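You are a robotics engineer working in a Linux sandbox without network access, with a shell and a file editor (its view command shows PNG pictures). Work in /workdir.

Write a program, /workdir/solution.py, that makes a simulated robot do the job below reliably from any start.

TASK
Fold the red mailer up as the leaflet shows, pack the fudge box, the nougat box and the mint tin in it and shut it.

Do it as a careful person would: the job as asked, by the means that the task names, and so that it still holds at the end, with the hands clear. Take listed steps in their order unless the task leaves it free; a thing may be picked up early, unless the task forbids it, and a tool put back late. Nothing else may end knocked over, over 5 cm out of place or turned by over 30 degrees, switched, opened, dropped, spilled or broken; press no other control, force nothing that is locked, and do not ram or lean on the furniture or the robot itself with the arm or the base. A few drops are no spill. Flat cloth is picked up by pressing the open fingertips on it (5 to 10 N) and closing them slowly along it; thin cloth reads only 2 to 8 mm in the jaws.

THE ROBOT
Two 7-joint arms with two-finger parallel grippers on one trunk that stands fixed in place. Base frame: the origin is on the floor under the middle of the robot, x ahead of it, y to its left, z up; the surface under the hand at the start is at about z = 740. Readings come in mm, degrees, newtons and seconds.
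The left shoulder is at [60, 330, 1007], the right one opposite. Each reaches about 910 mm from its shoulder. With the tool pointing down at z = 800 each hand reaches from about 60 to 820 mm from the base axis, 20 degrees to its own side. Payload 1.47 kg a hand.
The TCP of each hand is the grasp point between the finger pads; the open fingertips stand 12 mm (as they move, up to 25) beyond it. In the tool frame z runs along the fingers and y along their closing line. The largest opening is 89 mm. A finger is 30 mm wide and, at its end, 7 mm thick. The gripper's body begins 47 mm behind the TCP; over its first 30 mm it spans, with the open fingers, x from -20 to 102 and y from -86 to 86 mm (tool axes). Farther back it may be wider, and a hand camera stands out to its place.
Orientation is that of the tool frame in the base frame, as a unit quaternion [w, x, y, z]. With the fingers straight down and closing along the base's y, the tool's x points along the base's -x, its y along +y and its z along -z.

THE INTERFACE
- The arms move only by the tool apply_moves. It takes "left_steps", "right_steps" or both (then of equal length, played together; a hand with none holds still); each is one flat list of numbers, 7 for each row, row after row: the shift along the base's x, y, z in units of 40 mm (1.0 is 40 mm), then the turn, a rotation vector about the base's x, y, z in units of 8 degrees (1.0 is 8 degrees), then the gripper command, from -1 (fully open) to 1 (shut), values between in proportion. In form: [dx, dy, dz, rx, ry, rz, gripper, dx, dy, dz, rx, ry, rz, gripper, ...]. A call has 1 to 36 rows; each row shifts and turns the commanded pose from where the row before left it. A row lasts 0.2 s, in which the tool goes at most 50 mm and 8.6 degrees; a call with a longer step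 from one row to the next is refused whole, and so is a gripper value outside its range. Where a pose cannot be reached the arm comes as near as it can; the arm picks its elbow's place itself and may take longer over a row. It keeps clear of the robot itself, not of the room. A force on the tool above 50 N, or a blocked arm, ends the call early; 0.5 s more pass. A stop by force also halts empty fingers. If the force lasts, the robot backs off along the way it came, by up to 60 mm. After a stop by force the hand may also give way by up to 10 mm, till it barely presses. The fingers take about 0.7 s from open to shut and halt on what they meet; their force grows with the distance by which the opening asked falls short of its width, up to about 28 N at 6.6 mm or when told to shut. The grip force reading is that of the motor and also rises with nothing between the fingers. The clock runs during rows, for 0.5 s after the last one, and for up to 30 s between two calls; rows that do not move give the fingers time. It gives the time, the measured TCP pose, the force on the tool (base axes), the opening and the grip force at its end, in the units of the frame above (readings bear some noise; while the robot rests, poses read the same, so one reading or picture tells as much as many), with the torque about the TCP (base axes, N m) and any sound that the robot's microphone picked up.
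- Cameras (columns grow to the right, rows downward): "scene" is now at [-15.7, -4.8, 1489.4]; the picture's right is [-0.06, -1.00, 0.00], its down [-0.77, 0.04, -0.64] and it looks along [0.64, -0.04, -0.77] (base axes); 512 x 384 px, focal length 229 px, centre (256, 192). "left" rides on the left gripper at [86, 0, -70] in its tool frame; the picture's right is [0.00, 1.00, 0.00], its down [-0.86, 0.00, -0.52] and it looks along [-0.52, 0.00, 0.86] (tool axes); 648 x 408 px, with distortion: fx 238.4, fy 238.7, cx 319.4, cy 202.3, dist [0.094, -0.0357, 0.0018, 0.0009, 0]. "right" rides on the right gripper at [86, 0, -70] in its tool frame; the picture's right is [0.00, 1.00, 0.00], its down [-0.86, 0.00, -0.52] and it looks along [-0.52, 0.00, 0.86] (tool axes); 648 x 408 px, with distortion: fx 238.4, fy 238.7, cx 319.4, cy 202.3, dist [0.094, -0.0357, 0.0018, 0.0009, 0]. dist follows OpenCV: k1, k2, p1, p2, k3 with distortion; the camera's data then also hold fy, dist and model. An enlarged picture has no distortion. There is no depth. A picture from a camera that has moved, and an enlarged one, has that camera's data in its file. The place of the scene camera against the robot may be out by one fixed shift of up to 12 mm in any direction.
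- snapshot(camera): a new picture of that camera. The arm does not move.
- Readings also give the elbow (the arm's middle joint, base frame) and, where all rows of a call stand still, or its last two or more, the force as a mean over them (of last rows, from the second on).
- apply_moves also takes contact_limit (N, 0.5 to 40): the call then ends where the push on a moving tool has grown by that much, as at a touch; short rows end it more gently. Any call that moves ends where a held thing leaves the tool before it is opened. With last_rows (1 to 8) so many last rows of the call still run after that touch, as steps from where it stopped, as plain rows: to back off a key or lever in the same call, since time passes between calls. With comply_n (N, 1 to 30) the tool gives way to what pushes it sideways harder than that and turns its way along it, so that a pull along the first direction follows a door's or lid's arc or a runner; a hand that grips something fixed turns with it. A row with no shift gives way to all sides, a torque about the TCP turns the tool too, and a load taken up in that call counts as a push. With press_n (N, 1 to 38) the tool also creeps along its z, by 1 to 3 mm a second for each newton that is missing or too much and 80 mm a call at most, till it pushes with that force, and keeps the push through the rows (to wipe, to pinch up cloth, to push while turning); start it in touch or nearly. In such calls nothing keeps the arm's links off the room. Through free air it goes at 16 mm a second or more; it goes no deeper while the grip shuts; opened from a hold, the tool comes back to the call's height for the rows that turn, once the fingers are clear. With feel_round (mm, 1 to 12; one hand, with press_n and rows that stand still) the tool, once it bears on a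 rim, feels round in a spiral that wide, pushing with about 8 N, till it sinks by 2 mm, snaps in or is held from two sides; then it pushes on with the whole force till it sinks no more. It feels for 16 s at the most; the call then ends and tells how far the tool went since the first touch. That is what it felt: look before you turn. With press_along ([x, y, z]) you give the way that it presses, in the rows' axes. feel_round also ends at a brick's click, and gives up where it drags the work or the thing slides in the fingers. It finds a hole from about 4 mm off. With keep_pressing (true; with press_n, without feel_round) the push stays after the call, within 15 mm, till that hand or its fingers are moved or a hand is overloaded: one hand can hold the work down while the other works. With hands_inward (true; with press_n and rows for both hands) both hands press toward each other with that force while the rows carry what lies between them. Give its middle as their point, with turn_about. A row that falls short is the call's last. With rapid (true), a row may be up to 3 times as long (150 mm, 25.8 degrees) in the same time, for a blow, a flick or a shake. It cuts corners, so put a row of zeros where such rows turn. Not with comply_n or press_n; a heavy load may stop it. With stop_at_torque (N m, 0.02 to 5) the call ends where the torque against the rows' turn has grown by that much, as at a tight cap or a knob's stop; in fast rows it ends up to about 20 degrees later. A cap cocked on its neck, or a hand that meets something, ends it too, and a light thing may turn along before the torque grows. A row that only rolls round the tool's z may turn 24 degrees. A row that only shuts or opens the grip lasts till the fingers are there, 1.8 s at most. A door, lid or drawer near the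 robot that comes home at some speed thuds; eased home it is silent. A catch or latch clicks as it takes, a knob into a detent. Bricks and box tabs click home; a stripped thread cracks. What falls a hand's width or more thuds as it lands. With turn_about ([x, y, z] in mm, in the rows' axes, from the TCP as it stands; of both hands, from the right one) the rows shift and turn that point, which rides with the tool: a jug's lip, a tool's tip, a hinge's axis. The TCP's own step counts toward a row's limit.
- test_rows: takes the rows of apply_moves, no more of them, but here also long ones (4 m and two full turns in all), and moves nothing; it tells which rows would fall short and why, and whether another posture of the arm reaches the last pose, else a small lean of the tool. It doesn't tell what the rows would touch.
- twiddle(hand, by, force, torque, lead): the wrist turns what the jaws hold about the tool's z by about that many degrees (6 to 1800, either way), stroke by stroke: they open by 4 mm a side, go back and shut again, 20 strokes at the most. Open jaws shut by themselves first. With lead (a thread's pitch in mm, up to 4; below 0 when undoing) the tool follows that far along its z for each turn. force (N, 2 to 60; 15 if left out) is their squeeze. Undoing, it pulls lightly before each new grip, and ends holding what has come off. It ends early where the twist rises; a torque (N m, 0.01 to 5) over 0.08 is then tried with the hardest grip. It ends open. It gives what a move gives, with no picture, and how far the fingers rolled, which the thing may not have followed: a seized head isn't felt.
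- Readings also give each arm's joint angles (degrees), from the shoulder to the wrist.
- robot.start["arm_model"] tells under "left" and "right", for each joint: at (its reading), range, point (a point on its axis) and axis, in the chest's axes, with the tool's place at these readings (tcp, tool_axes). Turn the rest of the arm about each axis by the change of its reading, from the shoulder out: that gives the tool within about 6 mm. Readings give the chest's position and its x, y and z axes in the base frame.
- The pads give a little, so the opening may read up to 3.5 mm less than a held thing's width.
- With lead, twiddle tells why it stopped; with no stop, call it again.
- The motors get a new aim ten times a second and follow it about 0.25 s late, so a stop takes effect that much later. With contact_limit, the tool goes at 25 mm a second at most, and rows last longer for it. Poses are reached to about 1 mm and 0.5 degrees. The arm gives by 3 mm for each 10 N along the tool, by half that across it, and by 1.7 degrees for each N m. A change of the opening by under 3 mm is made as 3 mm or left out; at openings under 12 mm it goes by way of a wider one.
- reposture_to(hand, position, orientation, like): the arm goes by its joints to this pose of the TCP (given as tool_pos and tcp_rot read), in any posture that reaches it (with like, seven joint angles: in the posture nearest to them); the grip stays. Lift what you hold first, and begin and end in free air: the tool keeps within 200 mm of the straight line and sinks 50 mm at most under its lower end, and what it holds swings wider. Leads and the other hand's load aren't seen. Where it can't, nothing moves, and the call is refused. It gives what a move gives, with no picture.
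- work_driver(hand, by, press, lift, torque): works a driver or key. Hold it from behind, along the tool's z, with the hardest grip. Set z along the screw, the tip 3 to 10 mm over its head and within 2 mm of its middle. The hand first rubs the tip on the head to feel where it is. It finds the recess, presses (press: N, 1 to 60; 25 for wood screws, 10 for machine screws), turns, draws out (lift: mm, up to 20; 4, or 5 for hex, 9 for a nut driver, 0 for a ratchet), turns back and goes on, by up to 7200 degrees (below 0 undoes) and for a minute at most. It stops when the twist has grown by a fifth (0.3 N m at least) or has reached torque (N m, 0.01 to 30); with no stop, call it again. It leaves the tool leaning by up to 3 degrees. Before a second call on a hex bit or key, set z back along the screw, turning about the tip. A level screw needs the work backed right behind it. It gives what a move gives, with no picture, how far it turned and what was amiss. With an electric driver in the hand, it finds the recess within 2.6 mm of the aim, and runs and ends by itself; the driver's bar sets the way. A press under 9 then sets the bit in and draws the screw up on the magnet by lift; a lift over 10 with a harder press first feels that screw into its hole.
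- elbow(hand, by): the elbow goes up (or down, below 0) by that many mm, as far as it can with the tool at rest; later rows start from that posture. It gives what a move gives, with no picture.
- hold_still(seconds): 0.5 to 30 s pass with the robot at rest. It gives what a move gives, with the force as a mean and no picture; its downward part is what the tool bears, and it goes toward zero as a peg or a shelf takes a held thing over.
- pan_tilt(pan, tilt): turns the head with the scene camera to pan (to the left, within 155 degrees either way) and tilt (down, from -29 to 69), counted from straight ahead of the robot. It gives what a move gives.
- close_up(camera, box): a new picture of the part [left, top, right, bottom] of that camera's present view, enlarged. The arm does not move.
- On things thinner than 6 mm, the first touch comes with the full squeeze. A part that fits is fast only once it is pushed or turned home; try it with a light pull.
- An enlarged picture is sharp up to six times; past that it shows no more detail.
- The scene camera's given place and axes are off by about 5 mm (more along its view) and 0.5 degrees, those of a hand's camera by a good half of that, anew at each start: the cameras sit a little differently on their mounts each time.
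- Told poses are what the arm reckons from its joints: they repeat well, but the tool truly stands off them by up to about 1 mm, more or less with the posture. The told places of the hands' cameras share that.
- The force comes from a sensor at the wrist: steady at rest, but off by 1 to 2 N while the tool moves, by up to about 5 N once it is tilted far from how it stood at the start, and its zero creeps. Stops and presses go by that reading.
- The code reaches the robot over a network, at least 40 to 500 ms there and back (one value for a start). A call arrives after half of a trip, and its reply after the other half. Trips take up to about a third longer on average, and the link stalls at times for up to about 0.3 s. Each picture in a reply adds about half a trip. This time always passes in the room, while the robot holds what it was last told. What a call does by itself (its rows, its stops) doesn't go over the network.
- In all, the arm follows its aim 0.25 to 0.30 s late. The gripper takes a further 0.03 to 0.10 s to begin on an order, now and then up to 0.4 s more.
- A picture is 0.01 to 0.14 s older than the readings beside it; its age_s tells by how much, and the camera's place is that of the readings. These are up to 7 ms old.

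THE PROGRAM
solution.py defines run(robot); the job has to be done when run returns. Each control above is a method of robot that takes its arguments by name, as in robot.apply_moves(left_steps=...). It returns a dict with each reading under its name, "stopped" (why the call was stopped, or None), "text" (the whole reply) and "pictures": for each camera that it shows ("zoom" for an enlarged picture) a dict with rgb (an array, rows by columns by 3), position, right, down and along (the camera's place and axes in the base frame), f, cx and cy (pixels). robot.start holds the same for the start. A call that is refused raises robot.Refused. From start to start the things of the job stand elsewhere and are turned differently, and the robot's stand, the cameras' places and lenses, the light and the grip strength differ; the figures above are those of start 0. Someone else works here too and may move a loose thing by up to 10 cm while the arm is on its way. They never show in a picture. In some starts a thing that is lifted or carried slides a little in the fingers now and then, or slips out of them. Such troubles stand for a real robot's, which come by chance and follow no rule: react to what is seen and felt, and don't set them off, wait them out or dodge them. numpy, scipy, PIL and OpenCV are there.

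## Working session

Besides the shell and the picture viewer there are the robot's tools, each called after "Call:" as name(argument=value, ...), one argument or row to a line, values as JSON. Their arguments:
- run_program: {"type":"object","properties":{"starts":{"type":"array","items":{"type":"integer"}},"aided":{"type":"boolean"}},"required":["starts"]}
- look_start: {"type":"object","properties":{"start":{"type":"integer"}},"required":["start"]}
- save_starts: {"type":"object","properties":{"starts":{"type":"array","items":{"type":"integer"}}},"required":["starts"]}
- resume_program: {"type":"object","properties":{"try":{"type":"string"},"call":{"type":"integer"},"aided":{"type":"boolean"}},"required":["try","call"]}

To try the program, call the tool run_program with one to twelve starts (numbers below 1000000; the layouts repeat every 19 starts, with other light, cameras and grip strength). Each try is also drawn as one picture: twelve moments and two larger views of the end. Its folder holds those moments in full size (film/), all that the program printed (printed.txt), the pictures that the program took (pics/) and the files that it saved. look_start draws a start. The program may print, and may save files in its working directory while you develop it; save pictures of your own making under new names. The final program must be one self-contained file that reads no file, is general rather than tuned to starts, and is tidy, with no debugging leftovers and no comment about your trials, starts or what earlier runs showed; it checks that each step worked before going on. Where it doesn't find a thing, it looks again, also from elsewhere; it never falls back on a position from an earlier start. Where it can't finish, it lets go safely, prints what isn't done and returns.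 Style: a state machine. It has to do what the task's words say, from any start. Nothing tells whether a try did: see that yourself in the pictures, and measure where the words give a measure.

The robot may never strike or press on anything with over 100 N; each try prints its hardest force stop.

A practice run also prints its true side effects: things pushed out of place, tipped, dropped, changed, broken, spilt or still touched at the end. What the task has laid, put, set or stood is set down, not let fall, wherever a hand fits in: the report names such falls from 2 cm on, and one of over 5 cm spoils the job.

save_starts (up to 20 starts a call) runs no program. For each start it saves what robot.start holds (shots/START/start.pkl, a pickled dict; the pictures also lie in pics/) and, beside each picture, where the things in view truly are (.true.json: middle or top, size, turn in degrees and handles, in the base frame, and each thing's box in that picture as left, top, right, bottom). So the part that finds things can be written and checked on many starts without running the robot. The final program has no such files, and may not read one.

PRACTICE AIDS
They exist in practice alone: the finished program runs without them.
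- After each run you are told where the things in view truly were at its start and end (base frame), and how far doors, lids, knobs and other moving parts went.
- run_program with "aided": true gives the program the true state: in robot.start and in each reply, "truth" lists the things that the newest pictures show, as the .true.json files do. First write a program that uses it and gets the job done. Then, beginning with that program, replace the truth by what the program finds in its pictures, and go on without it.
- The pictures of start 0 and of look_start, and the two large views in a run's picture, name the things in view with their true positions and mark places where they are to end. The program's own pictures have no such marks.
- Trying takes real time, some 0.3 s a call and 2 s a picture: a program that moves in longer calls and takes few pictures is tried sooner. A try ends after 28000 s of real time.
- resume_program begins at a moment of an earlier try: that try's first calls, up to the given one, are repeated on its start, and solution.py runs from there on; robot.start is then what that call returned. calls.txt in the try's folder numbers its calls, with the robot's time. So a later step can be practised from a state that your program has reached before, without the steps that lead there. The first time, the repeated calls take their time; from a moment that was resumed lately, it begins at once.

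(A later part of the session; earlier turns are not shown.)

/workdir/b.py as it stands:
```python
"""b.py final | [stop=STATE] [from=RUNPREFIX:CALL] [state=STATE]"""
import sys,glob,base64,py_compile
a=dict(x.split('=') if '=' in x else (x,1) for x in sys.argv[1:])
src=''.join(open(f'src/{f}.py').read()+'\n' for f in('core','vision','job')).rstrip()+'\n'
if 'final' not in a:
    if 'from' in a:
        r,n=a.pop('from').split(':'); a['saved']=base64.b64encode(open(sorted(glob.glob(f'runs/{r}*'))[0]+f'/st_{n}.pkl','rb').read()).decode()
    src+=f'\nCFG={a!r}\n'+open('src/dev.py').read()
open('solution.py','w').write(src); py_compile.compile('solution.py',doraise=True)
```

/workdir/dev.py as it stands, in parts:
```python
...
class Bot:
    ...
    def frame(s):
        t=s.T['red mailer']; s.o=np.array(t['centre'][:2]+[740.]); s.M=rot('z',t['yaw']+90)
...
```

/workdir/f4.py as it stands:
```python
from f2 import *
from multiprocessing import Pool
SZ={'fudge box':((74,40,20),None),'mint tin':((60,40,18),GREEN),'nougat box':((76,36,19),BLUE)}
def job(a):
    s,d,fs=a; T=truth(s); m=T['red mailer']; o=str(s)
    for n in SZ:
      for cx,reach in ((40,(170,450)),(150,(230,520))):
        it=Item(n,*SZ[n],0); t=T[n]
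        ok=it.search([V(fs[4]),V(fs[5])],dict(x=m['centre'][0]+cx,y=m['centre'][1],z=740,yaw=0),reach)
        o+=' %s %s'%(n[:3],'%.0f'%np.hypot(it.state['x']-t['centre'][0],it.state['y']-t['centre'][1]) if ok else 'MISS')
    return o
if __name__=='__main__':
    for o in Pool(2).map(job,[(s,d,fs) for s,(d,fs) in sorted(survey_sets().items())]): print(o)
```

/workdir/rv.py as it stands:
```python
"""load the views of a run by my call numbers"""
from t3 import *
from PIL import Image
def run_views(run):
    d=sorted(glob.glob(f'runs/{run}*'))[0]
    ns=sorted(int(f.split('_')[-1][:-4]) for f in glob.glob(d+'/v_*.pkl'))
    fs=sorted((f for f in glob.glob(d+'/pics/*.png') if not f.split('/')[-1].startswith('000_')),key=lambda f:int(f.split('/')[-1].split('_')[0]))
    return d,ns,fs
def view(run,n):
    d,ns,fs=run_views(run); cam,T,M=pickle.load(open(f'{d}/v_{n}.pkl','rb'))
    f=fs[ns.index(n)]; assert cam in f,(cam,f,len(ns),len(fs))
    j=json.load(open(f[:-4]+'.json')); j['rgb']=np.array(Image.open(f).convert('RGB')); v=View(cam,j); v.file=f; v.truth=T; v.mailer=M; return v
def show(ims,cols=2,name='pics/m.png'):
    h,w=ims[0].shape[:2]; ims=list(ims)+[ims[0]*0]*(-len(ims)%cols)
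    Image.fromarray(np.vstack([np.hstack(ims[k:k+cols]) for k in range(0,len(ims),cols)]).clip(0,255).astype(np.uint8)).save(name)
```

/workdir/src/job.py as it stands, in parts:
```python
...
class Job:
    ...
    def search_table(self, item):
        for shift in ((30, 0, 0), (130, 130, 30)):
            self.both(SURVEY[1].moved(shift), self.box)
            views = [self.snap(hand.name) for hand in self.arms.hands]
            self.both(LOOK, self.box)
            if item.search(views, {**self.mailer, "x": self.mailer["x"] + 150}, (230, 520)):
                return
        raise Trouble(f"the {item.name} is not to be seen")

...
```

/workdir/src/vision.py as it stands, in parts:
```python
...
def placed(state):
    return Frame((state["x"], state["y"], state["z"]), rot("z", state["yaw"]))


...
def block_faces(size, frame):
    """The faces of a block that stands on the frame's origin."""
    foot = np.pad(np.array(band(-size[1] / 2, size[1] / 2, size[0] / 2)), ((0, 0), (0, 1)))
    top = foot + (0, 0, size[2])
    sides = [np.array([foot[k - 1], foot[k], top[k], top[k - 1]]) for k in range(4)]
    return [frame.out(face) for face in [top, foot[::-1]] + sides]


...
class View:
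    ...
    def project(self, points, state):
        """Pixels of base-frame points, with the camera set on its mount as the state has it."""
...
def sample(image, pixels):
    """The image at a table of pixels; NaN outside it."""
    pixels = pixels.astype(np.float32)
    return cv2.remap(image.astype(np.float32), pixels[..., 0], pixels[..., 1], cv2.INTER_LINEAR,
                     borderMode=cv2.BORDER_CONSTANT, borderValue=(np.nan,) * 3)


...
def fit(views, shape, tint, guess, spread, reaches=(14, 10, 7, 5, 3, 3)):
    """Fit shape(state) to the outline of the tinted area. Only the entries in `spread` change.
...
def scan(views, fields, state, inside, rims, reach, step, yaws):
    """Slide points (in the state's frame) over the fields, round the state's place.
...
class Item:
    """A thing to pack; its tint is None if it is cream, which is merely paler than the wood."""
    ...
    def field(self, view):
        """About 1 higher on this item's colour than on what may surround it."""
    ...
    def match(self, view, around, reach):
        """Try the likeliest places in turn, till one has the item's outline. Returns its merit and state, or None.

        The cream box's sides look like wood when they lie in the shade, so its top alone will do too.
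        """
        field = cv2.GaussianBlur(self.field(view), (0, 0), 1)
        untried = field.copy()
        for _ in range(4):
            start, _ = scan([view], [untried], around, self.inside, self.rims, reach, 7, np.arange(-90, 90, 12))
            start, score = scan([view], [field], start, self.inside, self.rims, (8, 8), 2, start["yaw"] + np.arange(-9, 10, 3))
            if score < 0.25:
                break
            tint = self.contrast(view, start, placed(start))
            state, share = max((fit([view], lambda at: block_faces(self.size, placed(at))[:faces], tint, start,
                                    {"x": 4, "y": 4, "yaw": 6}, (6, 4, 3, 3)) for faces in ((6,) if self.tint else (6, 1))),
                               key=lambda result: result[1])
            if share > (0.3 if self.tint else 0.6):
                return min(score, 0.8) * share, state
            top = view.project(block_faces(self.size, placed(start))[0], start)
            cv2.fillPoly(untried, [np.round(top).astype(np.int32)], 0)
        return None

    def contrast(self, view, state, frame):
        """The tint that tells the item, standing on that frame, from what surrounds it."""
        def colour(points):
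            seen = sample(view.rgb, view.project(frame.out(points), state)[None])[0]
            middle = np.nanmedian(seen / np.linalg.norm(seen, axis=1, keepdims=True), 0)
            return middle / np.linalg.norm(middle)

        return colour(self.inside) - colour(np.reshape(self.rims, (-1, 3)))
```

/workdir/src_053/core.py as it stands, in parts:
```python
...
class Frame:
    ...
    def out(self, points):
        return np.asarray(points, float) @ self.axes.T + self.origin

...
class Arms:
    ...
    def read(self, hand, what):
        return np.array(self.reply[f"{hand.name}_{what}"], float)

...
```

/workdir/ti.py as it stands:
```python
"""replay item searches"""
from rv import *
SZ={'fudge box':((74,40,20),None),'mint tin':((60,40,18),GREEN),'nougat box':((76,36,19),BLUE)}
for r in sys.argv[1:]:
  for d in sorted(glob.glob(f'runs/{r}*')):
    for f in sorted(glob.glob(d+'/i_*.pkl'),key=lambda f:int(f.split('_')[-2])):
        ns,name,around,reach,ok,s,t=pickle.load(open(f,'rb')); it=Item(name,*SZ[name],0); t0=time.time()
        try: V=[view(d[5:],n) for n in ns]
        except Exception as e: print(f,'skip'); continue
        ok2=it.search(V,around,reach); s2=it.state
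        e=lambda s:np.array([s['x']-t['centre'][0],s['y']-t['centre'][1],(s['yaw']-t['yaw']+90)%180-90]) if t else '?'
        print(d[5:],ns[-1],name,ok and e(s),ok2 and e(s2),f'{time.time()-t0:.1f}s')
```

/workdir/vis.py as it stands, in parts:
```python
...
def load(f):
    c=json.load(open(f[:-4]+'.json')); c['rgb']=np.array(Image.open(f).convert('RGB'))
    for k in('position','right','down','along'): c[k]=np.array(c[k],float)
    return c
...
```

```bash
cd /workdir && cat runs/053_start109/printed.txt; grep -v -E "^[0-9]+ [0-9.]+ s (apply_moves|snapshot|hold_still|reposture_to)$" runs/053_start109/calls.txt | head -20; ls runs/053_start109/film; sed -n 1,165p src/dev.py
```

```text
The mailer is folded, packed and shut.
1 1.3 s pan_tilt
00_0s.png
01_33s.png
02_65s.png
03_108s.png
04_142s.png
05_205s.png
06_260s.png
07_368s.png
08_458s.png
09_636s.png
10_747s.png
11_868s.png

# ================================================================ DEV ONLY
import json, time, pickle, base64
np.set_printoptions(suppress=True, linewidth=200)
def log(*a):
    open('log.txt','a').write(' '.join(str(np.round(x,1)) if isinstance(x,(np.ndarray,float)) else str(x) for x in a)+'\n')
def hand_boxes(op):
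    t=tip_length(op); w=52+34*op/89; B=[]
    for s in (1,-1):
        for x,y0,y1,z0,z1 in ((15.5,op/2,op/2+6,t-40,t),(8.5,op/2,op/2+13,t-55,t-8.5),(17,max(op/2-5,0),w,-80,t-58),(12,op/2,op/2+26,t-60,t-44)):
            B.append(((-x,min(s*y0,s*y1),z0),(x,max(s*y0,s*y1),z1)))
    B+=[((-20,-50,-77),(20,50,-47)),((-37,-50,-150),(37,50,-77)),((68,-22,-105),(103,22,-62)),((36,-15,-128),(90,15,-100)),((-56,-25,-120),(-32,25,-80)),((-42,-42,-290),(42,42,-150))]
    return np.array(B,float)
def box_pts(B,st=7):
    P=[]
    for lo,hi in B:
        g=[np.linspace(a,b,max(2,int((b-a)/st)+1)) for a,b in zip(lo,hi)]
        G=np.stack(np.meshgrid(*g,indexing='ij'),-1).reshape(-1,3)
        P.append(G[(np.isclose(G,lo)|np.isclose(G,hi)).sum(1)>=2])
    return np.vstack(P)
def box_dist(P,B):
    d=np.maximum(B[None,:,0]-P[:,None],P[:,None]-B[None,:,1])
    return (np.linalg.norm(np.maximum(d,0),axis=2)+np.minimum(d.max(2),0)).min()
def hand_gap(a,b):
    Ba,Bb=hand_boxes(a[2]),hand_boxes(b[2])
    return min(box_dist((box_pts(Ba)@a[1].T+a[0]-b[0])@b[1],Bb),box_dist((box_pts(Bb)@b[1].T+b[0]-a[0])@a[1],Ba))
class Spy:
    def __init__(s,r):
        s.r=r; s.n=0; s.start=r.start; s.Refused=r.Refused; s.T={}; s.new={}; s.take(r.start); s.clock=0
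    def take(s,rep):
        if rep.get('truth'):
            s.new={t['name']:t for t in rep['truth']}; s.T.update(s.new)
        s.clock=rep.get('clock',getattr(s,'clock',0))
    def __getattr__(s,k):
        f=getattr(s.r,k)
        def g(**kw):
            rep=f(**kw); s.n+=1; s.take(rep)
            if rep.get('stopped') and 'contact_limit' not in kw: log(f'#{s.n} STOP',str(rep['stopped'])[:90])
            for l in rep.get('text','').split('\n'):
                if 'sound' in l or 'click' in l or 'thud' in l or ('reach' in l and 'joints allow' not in l): log(f'#{s.n}',l[:200])
            for h in ('left','right'):
                q=rep.get(h+'_joint angles')
                if q is not None and k=='apply_moves' and h+'_steps' in kw:
                    q=np.array(q); m=np.minimum(q-np.array([-175,-116,-175,-3,-175,-95,-175]),np.array([175,118,175,181,175,178,175])-q)
                    open('q.txt','a').write(f'{s.n} {h} {np.round(q).astype(int).tolist()}\n')
                    if m.min()<12: log(f'#{s.n} JOINT',h,np.round(q).astype(int))
            return rep
        return g
    def angles(s):
        return ' '.join(f"{''.join(w[0] for w in n.split()[2:]) if n!='red mailer lid' else 'lid'}={t['now']:.0f}" for n,t in sorted(s.new.items()) if 'now' in t)
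_play=Arms.play
def play(self,marks,touch):
    cur={h:(h.position,h.axes,h.opening) for h in self.hands}; g=1e9
    for m in marks[::2]+marks[-1:]:
        cur.update(m); g=min(g,hand_gap(*cur.values()))
    if g<8: log(f'#{self.robot.n+1} HAND GAP',float(g))
    if g<-5: raise Trouble('hands would collide')
    return _play(self,marks,touch)
Arms.play=play

STATES='survey find_edge align raise_front_wall raise_back_wall make_room fold_left_ears fold_right_ears right_back_wall fold_right_side fold_left_side check_sides pack fold_flap fold_wings shut_lid'.split()
class Halt(Exception): pass
def dump(J):
    fr=lambda f:None if f is None else (f.origin,f.axes)
    return dict(mailer=J.mailer,items=[i.state for i in J.items],packed=[J.items.index(i) for i in J.packed],bench=fr(J.bench),held_at=fr(J.held_at),
                holder=J.holder and J.holder.name,rest=J.rest_angle,lean=J.lean,cmd=[(h.position,h.axes,h.opening) for h in J.arms.hands])
def restore(J,d):
    J.mailer=d['mailer']; J.packed=[J.items[k] for k in d['packed']]; J.rest_angle=d['rest']; J.lean=d['lean']
    for i,s in zip(J.items,d['items']): i.state=s
    J.bench=d['bench'] and Frame(*d['bench']); J.held_at=d['held_at'] and Frame(*d['held_at']); J.holder=d['holder'] and getattr(J,d['holder'])
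    for h,c in zip(J.arms.hands,d['cmd']): h.position,h.axes,h.opening=c
def wrap_state(name):
    f=getattr(Job,name)
    def g(J):
        r=J.robot
        if name==CFG.get('stop') : raise Halt
        log(f'== #{r.n} {name} t={r.clock:.0f}'); pickle.dump((name,r.n,dump(J)),open(f'st_{r.n}.pkl','wb'))
        try: return f(J)
        except Exception as e: log(f'#{r.n} FAIL',repr(e)[:200]); raise
    setattr(Job,name,g)
for n in STATES: wrap_state(n)
short=lambda n:''.join(w[0] for w in n.split()) if ' ' in n else n
def tname(c): return 'red mailer '+{'flap':'tuck flap','left wing':'left lid wing','right wing':'right lid wing'}.get(c,c)
_snap=Job.snap
def snap(J,cam):
    v=_snap(J,cam); v.n=J.robot.n; v.truth=dict(J.robot.new)
    pickle.dump((cam,v.truth,J.mailer),open(f'v_{v.n}.pkl','wb')); return v
Job.snap=snap
_measure=Job.measure
def measure(J,guess,creases):
    t0=time.process_time(); s,share=_measure(J,guess,creases); T={k:v for w in J.views for k,v in w.truth.items()}; m=T.get('red mailer')
    pickle.dump(([v.n for v in J.views],guess,creases,s,share,T),open(f'm_{J.robot.n}.pkl','wb'))
    e=f"err({s['x']-m['centre'][0]:.1f},{s['y']-m['centre'][1]:.1f},{(s['yaw']-m['yaw'])%360-90 if True else 0:.1f})" if m else ''
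    log(f"#{J.robot.n} look ({s['x']:.0f},{s['y']:.0f},{s['yaw']:.1f}) sh={share:.2f} {e}",*[f"{short(c)}={s.get(c,0):.0f}"+(f"/{T[tname(c)]['now']:.0f}" if tname(c) in T else '') for c in creases],
        '|',*[f"{short(c)}~{s.get(c,0):.0f}/{T[tname(c)]['now']:.0f}" for c in PANELS if c not in creases and c!='floor' and tname(c) in T and abs(s.get(c,0)-T[tname(c)]['now'])>4],f'{time.process_time()-t0:.1f}s')
    return s,share
Job.measure=measure
_search=Item.search
def search(it,views,around,reach):
    ok=_search(it,views,around,reach); t={k:v for w in views for k,v in w.truth.items()}.get(it.name); s=it.state
    pickle.dump(([v.n for v in views],it.name,around,reach,ok,s,t),open(f'i_{views[-1].n}_{it.name[:4]}.pkl','wb'))
    log(f'#{views[-1].n} item',it.name,ok,*([f"({s['x']:.0f},{s['y']:.0f},{s['yaw']:.0f})"] if ok else []),*([f"err({s['x']-t['centre'][0]:.1f},{s['y']-t['centre'][1]:.1f},{(s['yaw']-t['yaw']+90)%180-90:.1f}) z={t['centre'][2]} tilt={t.get('tilt')}"] if ok and t else [t and t['centre']]))
    return ok
Item.search=search
_press=Job.press
def press(J,hand,pose,by,frame=None):
    try: _press(J,hand,pose,by,frame)
    finally: log(f'#{J.robot.n} press',hand.name,hand.flip@(J.arms.read(hand,'ft_force')@J.box.axes))
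Job.press=press
_carry=Job.carry
def carry(J,item,frame,**o):
    h=J.load[0]; t=None
    try: t=_carry(J,item,frame,**o); return t
    finally:
        if t is not False or o.get('step')in(10,2.5): log(f'#{J.robot.n} carry',h.name,'touch',t,'grip',float(J.arms.read(h,'grasp_force')),float(J.arms.read(h,'opening')),'tip',J.arms.tip(h,J.box))
Job.carry=carry
_lr=Job.leaves_room
def leaves_room(J,item):
    r=_lr(J,item); x,y,_=J.box.into(block_faces(item.size,placed(item.state))[0]).T
    log(f'#{J.robot.n} room',item.name,r,np.array([x.min(),x.max(),y.min(),y.max()])); return r
Job.leaves_room=leaves_room
_settle=Arms.settle
def settle(A,hand,frame,pose):
    e=A.read(hand,'tool_pos')-hand.position; a=turn_between(hand.axes,from_quat(A.read(hand,'tcp_rot')))
    if np.linalg.norm(e)>1.2 or np.linalg.norm(a)>0.8: log(f'#{A.robot.n} drift',hand.name,e,a)
    _settle(A,hand,frame,pose)
Arms.settle=settle
_wait=Arms.wait
def wait(A,seconds):
    _wait(A,seconds)
    if CFG.get('spy'):
        r=A.robot; f=[A.read(h,'ft_force') for h in A.hands]; r.snapshot(camera=CFG['spy']); log(f'#{r.n} held',*f,*[A.read(h,'opening') for h in A.hands],r.angles())
Arms.wait=wait
_grip=Arms.grip
def grip(A,hand,opening):
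    o=_grip(A,hand,opening)
    if CFG.get('spy'):
        r=A.robot; f=A.read(hand,'ft_force'); g=float(A.read(hand,'grasp_force')); r.snapshot(camera=hand.name); log(f'#{r.n} grip',hand.name,opening,o,g,f,r.angles())
    return o
Arms.grip=grip
def run(robot):
    S=Spy(robot); state='survey'
    if CFG.get('peek') and robot.start['clock']>1:
        for c in ('scene','left','right'): S.snapshot(camera=c)
        for t in S.T.values(): log(json.dumps(t))
        log(*[robot.start.get(k) for k in ('right_tool_pos','right_tcp_rot','right_ft_force','left_tool_pos','text')])
        return
    if 'left_tool_pos' not in S.start: S.start=S.hold_still(seconds=0.5)
    J=Job(S)
    if CFG.get('saved'):
        state,S.n,d=pickle.loads(base64.b64decode(CFG['saved'])); restore(J,d)
    J.state=CFG.get('state') or state
    try: J.run()
    except Halt: pass
    log(f'END #{S.n} t={S.clock:.0f}',S.angles())

if CFG.get('split'):
    def crease(J,hand,lid,part,far):
        start=swinging(part,0,0).moved((14,0,0)); J.go(hand,[start.moved(draw=50),start],lid,step=20); A=J.arms
        for a in np.linspace(0,far,9):
            J.go(hand,swinging(part,a,0),lid,step=7); J.robot.snapshot(camera='scene') if a in(35,70,140) else 0
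            m=J.robot.T.get('red mailer lid')
            log(f'#{J.robot.n} crease',a,*[A.read(h,'ft_force') for h in A.hands],A.read(A.other(hand),'moment'),J.robot.angles())
        J.go(hand,[swinging(part,a,0) for a in np.linspace(far,40,5)[1:]],lid,step=12)
    Job.crease=crease
```

```bash
cd /workdir && cat > f5.py <<'E'
from rv import *
it=Item('fudge box',(74,40,20),None,0); ims=[]
for d in sorted(glob.glob('runs/050*')):
    fs=sorted(glob.glob(d+'/i_*_fudg.pkl'),key=lambda f:int(f.split('_')[-2]))
    for f in fs[2:]:
        ns,name,around,reach,ok,s,t=pickle.load(open(f,'rb'))
        for n in ns:
            v=view(d[5:],n); field=cv2.GaussianBlur(it.field(v),(0,0),1)
            st,_=scan([v],[field],around,it.inside,it.rims,reach,7,np.arange(-90,90,12)); st,sc=scan([v],[field],st,it.inside,it.rims,(8,8),2,st['yaw']+np.arange(-9,10,3))
            e=lambda s:np.array([s['x']-t['centre'][0],s['y']-t['centre'][1],(s['yaw']-t['yaw']+90)%180-90])
            o=''
            for k in (6,1):
                s2,sh=fit([v],lambda at:block_faces(it.size,placed(at))[:k],it.contrast(v,st,placed(st)),st,{"x":4,"y":4,"yaw":6},(6,4,3,3)); o+=f' | {sh:.2f} {e(s2)}'
            print(d[9:],n,v.camera,f'{sc:.2f}',o)
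            if len(ns)>1 and len(ims)<8:
                c=v.project(placed(s).origin+(0,0,20),s).astype(int); ims.append(cv2.resize(v.rgb[max(c[1]-50,0):c[1]+50,c[0]-60:c[0]+60],(360,300),interpolation=cv2.INTER_CUBIC))
show(ims,4)
E
python3 f5.py; cp -r src /tmp/src_new; cp src_053/vision.py src/vision.py; python3 ti.py 049_start6 049_start9 | grep fudge; cp /tmp/src_new/vision.py src/vision.py
```

```text
start19 244 right 1.12  | 0.74 [0.1 0.1 0.2] | 1.00 [0.2 0.3 0.2]
start19 260 left 0.78  | 1.00 [ 1.3 -1.6  0.5] | 0.67 [ 1.3 -1.6  0.7]
start19 261 right 1.07  | 0.58 [0.2 0.6 0.6] | 1.00 [0.7 3.  0.2]
start21 241 right 1.05  | 0.74 [ 0.3  0.6 -0.3] | 1.00 [ 0.3  0.9 -0.3]
start21 257 left 0.79  | 0.91 [-0.4 -0.8  0.1] | 0.74 [-0.5 -0.6  0.5]
start21 258 right 0.99  | 0.56 [-0.   2.4 -0.8] | 0.87 [0.2 4.8 0.2]
start22 253 right 1.00  | 0.74 [-0.5 -2.   0.5] | 1.00 [-0.6 -1.8  0.5]
start22 269 left 0.73  | 0.91 [-1.8 -2.8 -0.3] | 0.76 [-1.7 -2.1 -0.1]
start22 270 right 0.86  | 0.56 [-1.3 -1.5  0.1] | 0.63 [-1.4 -1.5  0.1]
start23 236 right 1.06  | 0.74 [ 1.4 -1.4  0.1] | 1.00 [ 1.5 -1.1  0.1]
start23 253 left 0.71  | 0.89 [ 2.7 -1.3  0.6] | 0.74 [ 2.7 -1.1  0.8]
start23 254 right 0.88  | 0.59 [ 2.4 -1.  -0.1] | 0.78 [2.2 1.8 0.1]
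start29 253 right 0.84  | 0.70 [ 2.3  1.1 -0.2] | 1.00 [ 2.3  1.  -0.2]
start29 269 left 0.80  | 0.92 [ 2.9  0.  -0.5] | 0.70 [ 2.8  0.3 -0.4]
start29 270 right 0.96  | 0.58 [ 2.7  0.8 -0.4] | 0.65 [ 2.4  4.4 -0.3]
start30 259 right 1.17  | 0.76 [-0.6 -0.5 -0.3] | 1.00 [-0.3  0.2 -0.1]
start30 276 left 0.93  | 1.00 [-0.3 -1.1 -0.2] | 0.67 [-0.3 -1.  -0.5]
start30 277 right 1.08  | 0.59 [-0.5  1.2 -0.1] | 0.87 [-0.2  3.5  0.4]
start33 267 right 1.03  | 0.74 [-0.7 -1.  -0.1] | 1.00 [-0.7 -1.  -0.1]
start33 284 left 0.85  | 0.97 [-1.  -0.5  0.6] | 0.70 [-1.   0.1  0.6]
start33 285 right 0.98  | 0.59 [-0.4 -0.2  0. ] | 0.96 [-0.2  1.8  0.4]
start34 254 right 0.97  | 0.74 [0.2 0.7 0.5] | 1.00 [0.1 0.9 0.5]
start34 270 left 0.80  | 0.95 [ 1.4 -0.5  0.5] | 0.74 [ 1.3 -0.3 -0. ]
start34 271 right 0.99  | 0.59 [ 0.7  0.7 -0.5] | 0.87 [0.6 3.  0.6]
start36 267 right 1.11  | 0.78 [-0.1  0.4  0. ] | 1.00 [-0.1  0.4  0. ]
start36 284 left 0.92  | 0.98 [ 0.9 -0.5 -0.1] | 0.67 [ 1.2 -0.6 -0.2]
start36 285 right 1.07  | 0.59 [-0.4  0.3  0.1] | 0.83 [-0.4  3.1 -0.3]
start37 249 right 0.95  | 0.74 [-0.3  0.6  0. ] | 1.00 [-0.3  0.6 -0. ]
start37 265 left 0.86  | 1.00 [ 0.9 -0.7 -0.5] | 0.70 [ 0.7 -0.7 -0.7]
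start37 266 right 0.98  | 0.59 [ 0.4  1.4 -0.9] | 1.00 [ 0.5  2.1 -0.9]
049_start6 12 fudge box [-0.6  0.2  0.2] [-0.6  0.2  0.2] 0.8s
049_start6 303 fudge box [-0.2 -0.3  0.3] False 0.1s
049_start9 12 fudge box [-0.6  1.  -0.3] [-0.6  1.  -0.3] 0.8s
049_start9 299 fudge box [-1.3  1.7 -0.2] False 0.1s
```

View /workdir/pics/m.png

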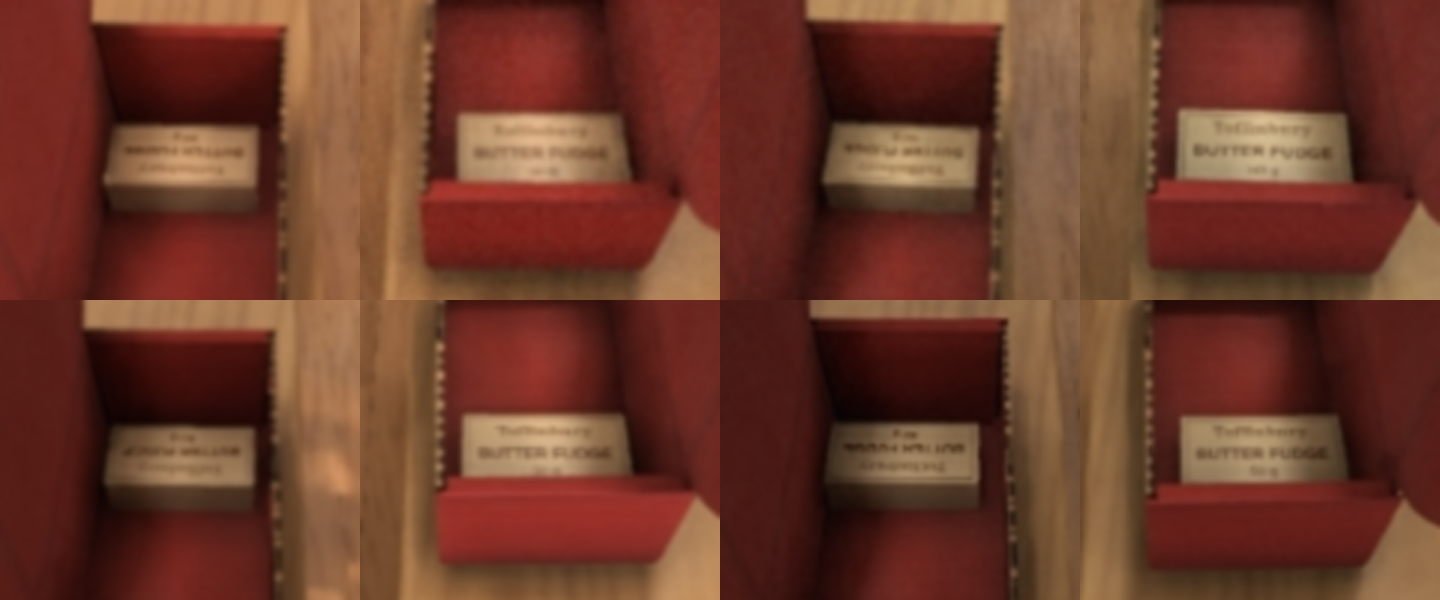

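```bash
cd /workdir && python3 - <<'E'
s=open('src/vision.py').read()
a=s.index('            tint = self.contrast(view, start'); b=s.index('            top = view.project(block_faces')
s=s[:a]+'''            state, share = self.fit_faces(view, start, 6)
            if share > (0.3 if self.tint else 0.5) or self.fit_faces(view, start, 1)[1] > 0.6:
                return min(score, 0.8) * share, state
'''+s[b:]
s=s.replace('''        The cream box's sides look like wood when they lie in the shade, so its top alone will do too.
''','''        Sides that lie in the shade may look like wood, so the outline of the top alone will do too.
''')
s=s.replace('''    def contrast(self, view, state, frame):
        """The tint that tells the item, standing on that frame, from what surrounds it."""
        def colour(points):
            seen = sample(view.rgb, view.project(frame.out(points), state)[None])[0]
            middle = np.nanmedian(seen / np.linalg.norm(seen, axis=1, keepdims=True), 0)
            return middle / np.linalg.norm(middle)

        return colour(self.inside) - colour(np.reshape(self.rims, (-1, 3)))
''','''    def fit_faces(self, view, state, count):
        """Fit so many of the item's faces, the top first, by the tint that tells it from what surrounds it."""
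        def colour(points):
            seen = sample(view.rgb, view.project(placed(state).out(points), state)[None])[0]
            middle = np.nanmedian(seen / np.linalg.norm(seen, axis=1, keepdims=True), 0)
            return middle / np.linalg.norm(middle)

        tint = colour(self.inside) - colour(np.reshape(self.rims, (-1, 3)))
        return fit([view], lambda at: block_faces(self.size, placed(at))[:count], tint, state,
                   {"x": 4, "y": 4, "yaw": 6}, (6, 4, 3, 3))
''')
open('src/vision.py','w').write(s)
s=open('src/job.py').read()
s=s.replace("for shift in ((30, 0, 0), (130, 130, 30)):","for shift in ((30, 0, 0), (-40, 110, 30), (130, 130, 30)):")
open('src/job.py','w').write(s)
E
sed -n '/^class Item/,$p' src/vision.py; OMP_NUM_THREADS=1 python3 ti.py 050 2>&1 | awk '{$1=$1};1' | python3 -c "
import sys,re
n=0
for l in sys.stdin:
    n+=1; p=re.findall(r'\[[^\]]*\]|False|\?',l)
    if len(p)!=2 or p[0]!=p[1]:
        try:
            a,b=[[float(x) for x in q[1:-1].split()] for q in p]
            if max(abs(x-y) for x,y in zip(a,b))<0.6: continue
        except Exception: pass
        print(l,end='')
print(n,'searches replayed')"; OMP_NUM_THREADS=1 python3 f4.py | awk '{printf "%s; ", $0} END {print ""}' | sed 's/fud//g; s/min//g; s/nou//g; s/  */ /g'
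```

```text
class Item:
    """A thing to pack; its tint is None if it is cream, which is merely paler than the wood."""

    def __init__(self, name, size, tint, slot):
        self.name, self.size, self.tint, self.slot = name, size, tint, slot
        self.state = None
        length, width, height = size
        self.inside = np.array([(x, y, height) for x in np.linspace(-1, 1, 5) * (length / 2 - 5)
                                for y in np.linspace(-1, 1, 3) * (width / 2 - 5)])
        steps = np.linspace(-0.4, 0.4, 4)
        self.rims = [[[(sign * (length / 2 + 8), k * width, z) for k in steps] for z in (0, height)] for sign in (1, -1)]
        self.rims += [[[(k * length, sign * (width / 2 + 8), z) for k in steps] for z in (0, height)] for sign in (1, -1)]

    def field(self, view):
        """About 1 higher on this item's colour than on what may surround it."""
        if self.tint:
            return np.clip(0.5 + 25 * view.level(self.tint) / view.rgb.sum(2), 0, 1)
        paleness = np.log(view.rgb[..., 2] / view.rgb[..., 0])
        other = (view.level(GREEN) > 0) | (paleness > -0.15) | (view.rgb.sum(2) < 150)
        other = cv2.dilate(other.astype(np.uint8), np.ones((3, 3))) > 0
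        wood = np.median(paleness[~other & (paleness < -0.45) & (view.level(RED) < 0)])
        return np.where(other, 0, np.clip(paleness - wood, -0.1, 0.25) / 0.25)

    def search(self, views, around, reach):
        """Find the item within `reach` of the state `around`, which also gives the height that it stands at."""
        found = [match for view in views if (match := self.match(view, around, reach))]
        if found:
            self.state = max(found, key=lambda match: match[0])[1]
        return bool(found)

    def match(self, view, around, reach):
        """Try the likeliest places in turn, till one has the item's outline. Returns its merit and state, or None.

        Sides that lie in the shade may look like wood, so the outline of the top alone will do too.
        """
        field = cv2.GaussianBlur(self.field(view), (0, 0), 1)
        untried = field.copy()
        for _ in range(4):
            start, _ = scan([view], [untried], around, self.inside, self.rims, reach, 7, np.arange(-90, 90, 12))
            start, score = scan([view], [field], start, self.inside, self.rims, (8, 8), 2, start["yaw"] + np.arange(-9, 10, 3))
            if score < 0.25:
                break
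            state, share = self.fit_faces(view, start, 6)
            if share > (0.3 if self.tint else 0.5) or self.fit_faces(view, start, 1)[1] > 0.6:
                return min(score, 0.8) * share, state
            top = view.project(block_faces(self.size, placed(start))[0], start)
            cv2.fillPoly(untried, [np.round(top).astype(np.int32)], 0)
        return None

    def fit_faces(self, view, state, count):
        """Fit so many of the item's faces, the top first, by the tint that tells it from what surrounds it."""
        def colour(points):
            seen = sample(view.rgb, view.project(placed(state).out(points), state)[None])[0]
            middle = np.nanmedian(seen / np.linalg.norm(seen, axis=1, keepdims=True), 0)
            return middle / np.linalg.norm(middle)

        tint = colour(self.inside) - colour(np.reshape(self.rims, (-1, 3)))
        return fit([view], lambda at: block_faces(self.size, placed(at))[:count], tint, state,
                   {"x": 4, "y": 4, "yaw": 6}, (6, 4, 3, 3))
120 searches replayed
1 5 5 3 3 4 4; 4 5 5 6 6 3 3; 5 2 2 2 2 5 5; 6 2 2 4 4 2 2; 7 2 2 5 5 0 0; 8 3 3 3 3 2 1; 9 6 6 5 5 3 3; 10 2 2 6 5 5 5; 12 3 3 5 6 5 5; 13 2 2 5 5 1 2; 16 4 4 3 5 3 3; 19 4 6 3 3 2 1; 21 4 4 1 1 7 7; 22 3 3 2 1 3 3; 23 4 4 5 4 5 5; 29 6 6 8 8 2 2; 30 3 3 5 5 1 1; 33 3 3 3 3 5 5; 34 4 4 6 6 6 6; 36 3 3 2 2 2 2; 37 3 3 4 5 5 5; 101 1 1 1 1 2 2; 102 3 7 4 4 4 4; 103 5 5 4 4 2 2; 104 3 4 6 6 2 2; 105 2 2 1 2 3 3; 106 3 5 6 6 2 2; 107 3 3 5 5 3 3; 108 7 7 5 5 5 5; 109 3 3 2 2 2 2; 110 5 5 4 4 2 2; 
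```

```bash
cd /workdir && cat > cc.py <<'E'
import sys
for r in sys.argv[1:]:
    L=[l.split() for l in open(f'runs/{r}/calls.txt')]; t=0; o=[]
    for n,tt,_,k in L:
        o.append(('\n%s@%.0f S'%(n,float(tt)) if k=='snapshot' and not o[-1].endswith('S') else 'S' if k=='snapshot' else {'apply_moves':'','hold_still':'h','reposture_to':'R','pan_tilt':'P'}[k]+'%.1f'%(float(tt)-t))); t=float(tt)
    print(r,' '.join(o))
E
python3 cc.py 053_start109 053_start108 053_start107 | cut -c1-330
```

```text
053_start109 P1.3 
2@2 S S S R7.1 R4.1 1.1 
8@15 S S 3.5 
11@20 S S 4.8 
14@25 S S 7.0 3.6 2.3 2.3 2.5 5.8 2.0 2.7 3.5 2.4 2.5 2.5 5.8 1.9 2.7 R2.8 
32@79 S S 5.0 1.5 1.7 5.9 1.9 3.9 R3.8 
41@103 S S 4.2 1.7 1.7 1.9 1.9 3.9 
49@120 S S 4.3 1.5 1.8 1.3 1.9 3.9 
57@135 S S 1.4 
60@137 S S 4.2 1.1 2.1 2.1 6.7 h8.9 3.6 1.7 2.0 2.7 R1.6 
73@175 S S 1.6 
76@177 S S 1.7 
79@180 S S 3.6 1.9 1.5 1.5 3.6 2.0 2.3 1.9 2.1 1.3 1.3 2.0 1.5 1.9 2.0 5.8 1.7 2.3 2.5 5.2 2.9 1.5 3.1 h10.8 3.9 4.5 1.4 1.6 1.8 R2.1 
111@262 S S 1.8 
114@265 S S 3.6 1.8 1.6 1.5 2.1 1.5 1.5 1.9 2.7 
125@284 S S 2.8 1.7 1.4 1.8 1.1 
132@294 S 2.7 4.8 h6.8 1.7 1.5 2.3 6.3 h6.9 2.4 1.8 2.1 
144@333 S 1.9 
146@336 S 2.2 1.5 1.9 1.9 
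151@344 S S 2.7 1.9 1.5 1.7 1.1 
158@353 S 2.8 4.8 h6.8 1.8 1.5 2.3 6.3 h6.8 2.3 1.5 1.9 
170@392 S 1.9 
172@395 S 1.7 
174@397 S 4.1 2.5 h4.8 2.7 2.3 
180@414 S 1.4 
182@415 S 4.7 1.7 2.3 1.7 7.9 1.2 h1.3 1.4 h1.3 2.5 h1.3 2.1 h1.4 1.3 h1.3 1.3 h1.4 1.7 1.0 1.4 2.1 2.2 1.9 4.1 
207@466 S 4.7 1.3 2.1 h2.3 2.1 1.3 1.5 1.9 3.9 
217@488 S S 2.7 1.9 1.6 1.1 1.1 
224@497 S 4.8 1.7 2.4 1.7 7.9 1.1 h1.3 1.3 h1.3 2.5 h1.4 2.1 1.1 h1.3 1.4 h1.3 1.3 h1.4 1.8 1.1 1.3 2.1 1.8 1.9 3.9 
250@548 S 4.9 1.3 2.1 h2.3 2.1 1.1 1.5 1.9 3.9 
260@570 S S 1.9 
263@573 S S 3.7 
266@578 S 2.4 2.5 1.3 1.7 3.8 2.5 1.5 2.3 1.5 2.5 3.3 1.4 1.9 1.9 4.1 R1.8 
283@614 S S 1.8 
286@617 S S 4.0 
289@622 S 2.4 2.5 1.3 1.7 2.7 2.3 1.5 2.3 1.5 2.5 3.3 1.3 1.9 1.7 4.7 
305@656 S S 1.6 
308@658 S S 4.0 
311@663 S 2.4 2.5 1.5 1.8 2.3 2.3 1.7 2.8 1.5 2.5 2.6 1.3 1.3 1.7 3.9 
327@696 S S 1.6 
330@698 S S 3.8 1.5 1.4 3.5 4.7 2.5 2.7 3.0 4.8 2.5 1.5 1.2 4.3 h4.8 3.1 1.3 2.2 1.8 
350@750 S S 2.0 
353@753 S S 2.8 2.0 2.1 3.3 1.5 5.8 1.3 2.0 3.1 5.3 2.5 1.7 1.1 4.4 h4.8 3.1 2.9 2.3 
373@806 S S 1.7 
376@808 S S 2.6 1.9 2.1 4.0 2.7 3.3 2.9 h1.4 2.5 h1.4 2.3 h1.4 1.7 h1.3 1.9 h1.4 2.1 2.7 h6.8 3.4 2.9 2.7 R3.3 
401@868 S S
053_start108 P1.3 
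2@2 S S S R6.6 R2.1 1.0 
8@12 S S 3.2 
11@16 S S 4.7 
14@21 S S 7.1 3.6 2.3 8.1 1.3 1.8 2.6 3.2 2.4 7.9 1.3 1.8 2.6 R2.8 
30@71 S S 4.6 1.4 1.6 3.9 1.8 3.8 R3.0 R1.7 
40@93 S S 4.0 1.6 1.6 1.9 1.7 3.8 R1.8 
49@110 S S 4.2 1.5 1.6 1.2 1.8 3.8 R1.6 
58@126 S S 1.2 
61@128 S S 3.9 0.9 2.0 2.0 6.5 h8.8 3.4 1.5 1.8 2.6 
73@162 S S 1.4 
76@164 S S 1.6 
79@166 S S 3.4 1.6 1.3 1.4 4.0 1.9 2.1 1.8 2.0 1.2 1.1 1.8 1.5 1.8 1.7 5.6 1.6 2.2 1.7 5.0 2.8 1.4 3.0 h10.7 4.6 4.4 1.6 2.2 2.0 R2.1 
111@246 S S 1.5 
114@248 S S 2.6 1.7 1.3 1.4 0.9 
121@257 S 2.5 4.7 h6.7 1.6 1.4 2.2 6.1 h6.8 2.2 1.4 1.9 
133@295 S 1.7 
135@297 S 1.8 1.2 1.8 1.9 
140@304 S S 2.5 1.6 1.3 1.6 1.0 
147@312 S 2.6 4.6 h6.7 1.6 1.4 2.1 6.2 h6.7 2.2 1.4 2.0 
159@350 S 1.6 
161@352 S 1.8 
163@354 S 3.8 2.4 h4.9 2.5 2.1 
169@370 S 1.3 
171@372 S 4.5 1.5 2.2 1.6 7.7 1.5 h1.3 1.2 h1.2 2.4 h1.2 2.2 0.9 h1.3 1.1 h1.3 1.2 h1.2 1.6 1.0 1.1 2.0 2.0 1.8 3.5 
197@420 S 4.5 1.1 2.0 h2.3 2.0 0.9 1.2 1.9 3.5 
207@440 S S 2.5 1.6 1.4 1.0 0.9 
214@448 S 4.6 1.6 2.1 1.6 7.8 1.5 h1.2 1.2 h1.2 2.4 h1.2 1.5 h1.2 1.2 h1.2 1.2 h1.2 1.8 1.0 1.2 1.9 1.7 1.8 3.8 
239@495 S 4.6 1.1 2.0 h2.2 2.0 1.0 1.1 1.8 3.8 
249@515 S S 1.8 
252@518 S S 4.0 
255@522 S 2.2 2.4 1.1 1.6 2.8 2.2 1.3 2.2 1.4 2.4 3.2 1.1 1.8 1.5 4.0 
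271@554 S S 1.7 
274@556 S S 3.9 
277@560 S 2.3 2.4 1.1 1.6 4.6 2.2 1.3 2.2 1.4 2.5 3.1 1.2 1.7 1.6 4.5 
293@594 S S 1.6 
296@597 S S 4.1 
299@601 S 2.2 2.4 1.1 1.7 3.2 2.3 1.3 2.6 1.4 2.4 2.1 1.2 1.4 1.6 3.8 R1.5 
316@634 S S 1.7 
319@636 S S 3.7 1.4 1.1 3.4 4.6 2.4 3.4 3.6 4.9 2.4 1.4 1.1 4.7 h4.7 3.0 1.2 2.0 1.9 R2.4 
340@690 S S 2.0 
343@692 S S 2.5 1.7 2.0 3.0 1.4 5.8 1.2 1.9 3.1 4.8 2.4 1.4 1.0 4.1 h4.8 3.0 2.8 2.1 
363@742 S S 1.4 
366@744 S S 2.7 1.8 2.5 3.0 1.2 3.1 2.8 h1.2 2.4 h1.3 2.2 h1.2 1.8 h1.2 1.2 h1.3 1.9 2.6 h6.7 3.2 2.8 3.1 R3.1 
391@799 S S
053_start107 P1.4 
2@2 S S S R7.7 R3.1 0.9 
8@14 S S 3.3 
11@18 S S 4.6 
14@23 S S 6.7 3.3 2.3 5.6 1.7 2.5 3.1 2.2 5.4 1.8 2.7 R2.0 
28@62 S S 4.3 1.3 1.5 3.7 1.7 3.8 R1.9 R2.7 
38@84 S S 4.7 2.1 1.5 1.1 1.7 3.9 
46@99 S S 1.3 
49@101 S S 4.0 0.9 1.9 1.9 6.5 h8.7 3.3 1.7 2.4 2.7 
61@135 S S 1.2 
64@137 S S 1.4 
67@138 S S 3.2 1.7 1.5 1.5 4.0 1.7 2.1 1.7 2.5 1.1 1.1 1.7 1.3 1.9 1.6 5.6 1.7 2.2 2.3 5.1 2.9 1.2 3.0 h10.6 3.7 4.3 1.1 1.3 2.1 
98@214 S S 1.3 
101@216 S S 2.7 1.5 1.3 1.4 0.9 
108@224 S 2.3 4.5 h6.7 1.7 1.3 2.1 6.1 h6.6 2.3 1.3 1.8 
120@261 S 1.5 
122@263 S 1.9 1.3 1.7 1.9 
127@270 S S 2.5 1.7 1.3 1.5 0.9 
134@278 S 2.4 4.5 h6.6 1.5 1.4 2.1 6.1 h6.6 2.1 1.3 2.5 
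146@316 S 1.8 
148@318 S 1.4 
150@319 S 3.8 2.2 h4.7 2.5 2.0 
156@334 S 1.2 
158@336 S 4.4 1.5 2.1 1.5 7.6 1.1 h1.2 1.6 h1.2 2.9 h1.1 1.3 h1.2 1.1 h1.1 1.1 h1.2 0.9 5.7 2.0 1.9 2.3 1.6 1.1 1.9 2.5 3.5 R1.4 
187@394 S S 1.3 
190@396 S S 3.3 2.3 1.3 1.3 0.9 
197@405 S 4.8 1.1 1.3 1.3 1.3 1.9 h1.2 1.6 h1.2 2.3 h1.1 1.9 h1.1 1.1 h1.2 1.1 h1.1 1.0 0.9 1.1 1.9 2.5 1.7 3.5 
222@445 S 4.2 1.1 1.9 h2.1 1.9 0.9 1.3 1.7 4.4 
232@464 S S 2.5 1.5 1.2 0.9 0.9 
239@472 S 4.4 1.5 2.3 1.5 7.7 1.4 h1.1 1.9 0.9 h1.2 2.3 h1.1 1.9 h1.1 1.1 h1.2 1.3 h1.1 1.4 1.0 1.1 1.9 1.5 1.7 3.7 R1.0 
266@520 S 5.2 1.3 1.9 h2.1 1.9 0.9 1.3 1.7 3.9 R1.3 
277@542 S S 1.7 
280@544 S S 4.0 
283@548 S 2.1 2.3 1.1 1.5 3.3 2.1 1.3 2.1 1.3 2.3 3.1 1.1 1.7 1.5 3.9 
299@579 S S 1.7 
302@581 S S 4.2 
305@586 S 3.0 2.3 1.1 1.7 1.8 2.4 1.1 1.9 2.2 1.6 3.5 R2.6 
318@611 S S 3.4 
321@615 S 1.6 
323@617 S 2.1 2.4 1.7 1.6 2.7 2.1 1.6 2.1 1.3 2.3 3.1 1.1 1.7 1.7 4.0 
339@648 S S 1.4 
342@650 S S 3.7 
345@654 S 2.0 2.3 1.4 1.5 1.7 1.1 1.9 2.1 2.7 R1.4 
356@673 S S 3.3 
359@676 S 1.7 
361@678 S 1.5 2.3 5.7 1.5 3.6 2.1 1.3 2.7 1.2 2.3 2.2 1.1 1.3 1.5 3.7 
377@712 S S 1.3 
380@714 S S 3.5 1.3 1.1 3.3 4.7 2.3 3.3 3.5 4.7 2.3 1.3 0.9 4.0 h4.7 3.7 1.1 2.4 2.4 
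400@765 S S 1.7 
403@767 S S 2.6 1.7 1.9 3.1 1.3 5.8 1.9 1.7 3.0 5.5 2.3 1.3 0.9 4.1 h4.6 2.9 3.5 2.8 
423@818 S S 1.4 
426@820 S S 2.5 1.7 1.9 3.3 1.2 3.2 2.7 h1.1 2.4 h1.1 2.1 h1.2 1.4 h1.2 2.5 0.9 h1.1 1.9 3.1 h6.7 3.9 2.7 3.2 R1.3 
452@875 S S
```

```bash
cd /workdir && python3 b.py final && cp solution.py final_054.py && python3 b.py
```

```text
(no output)
```

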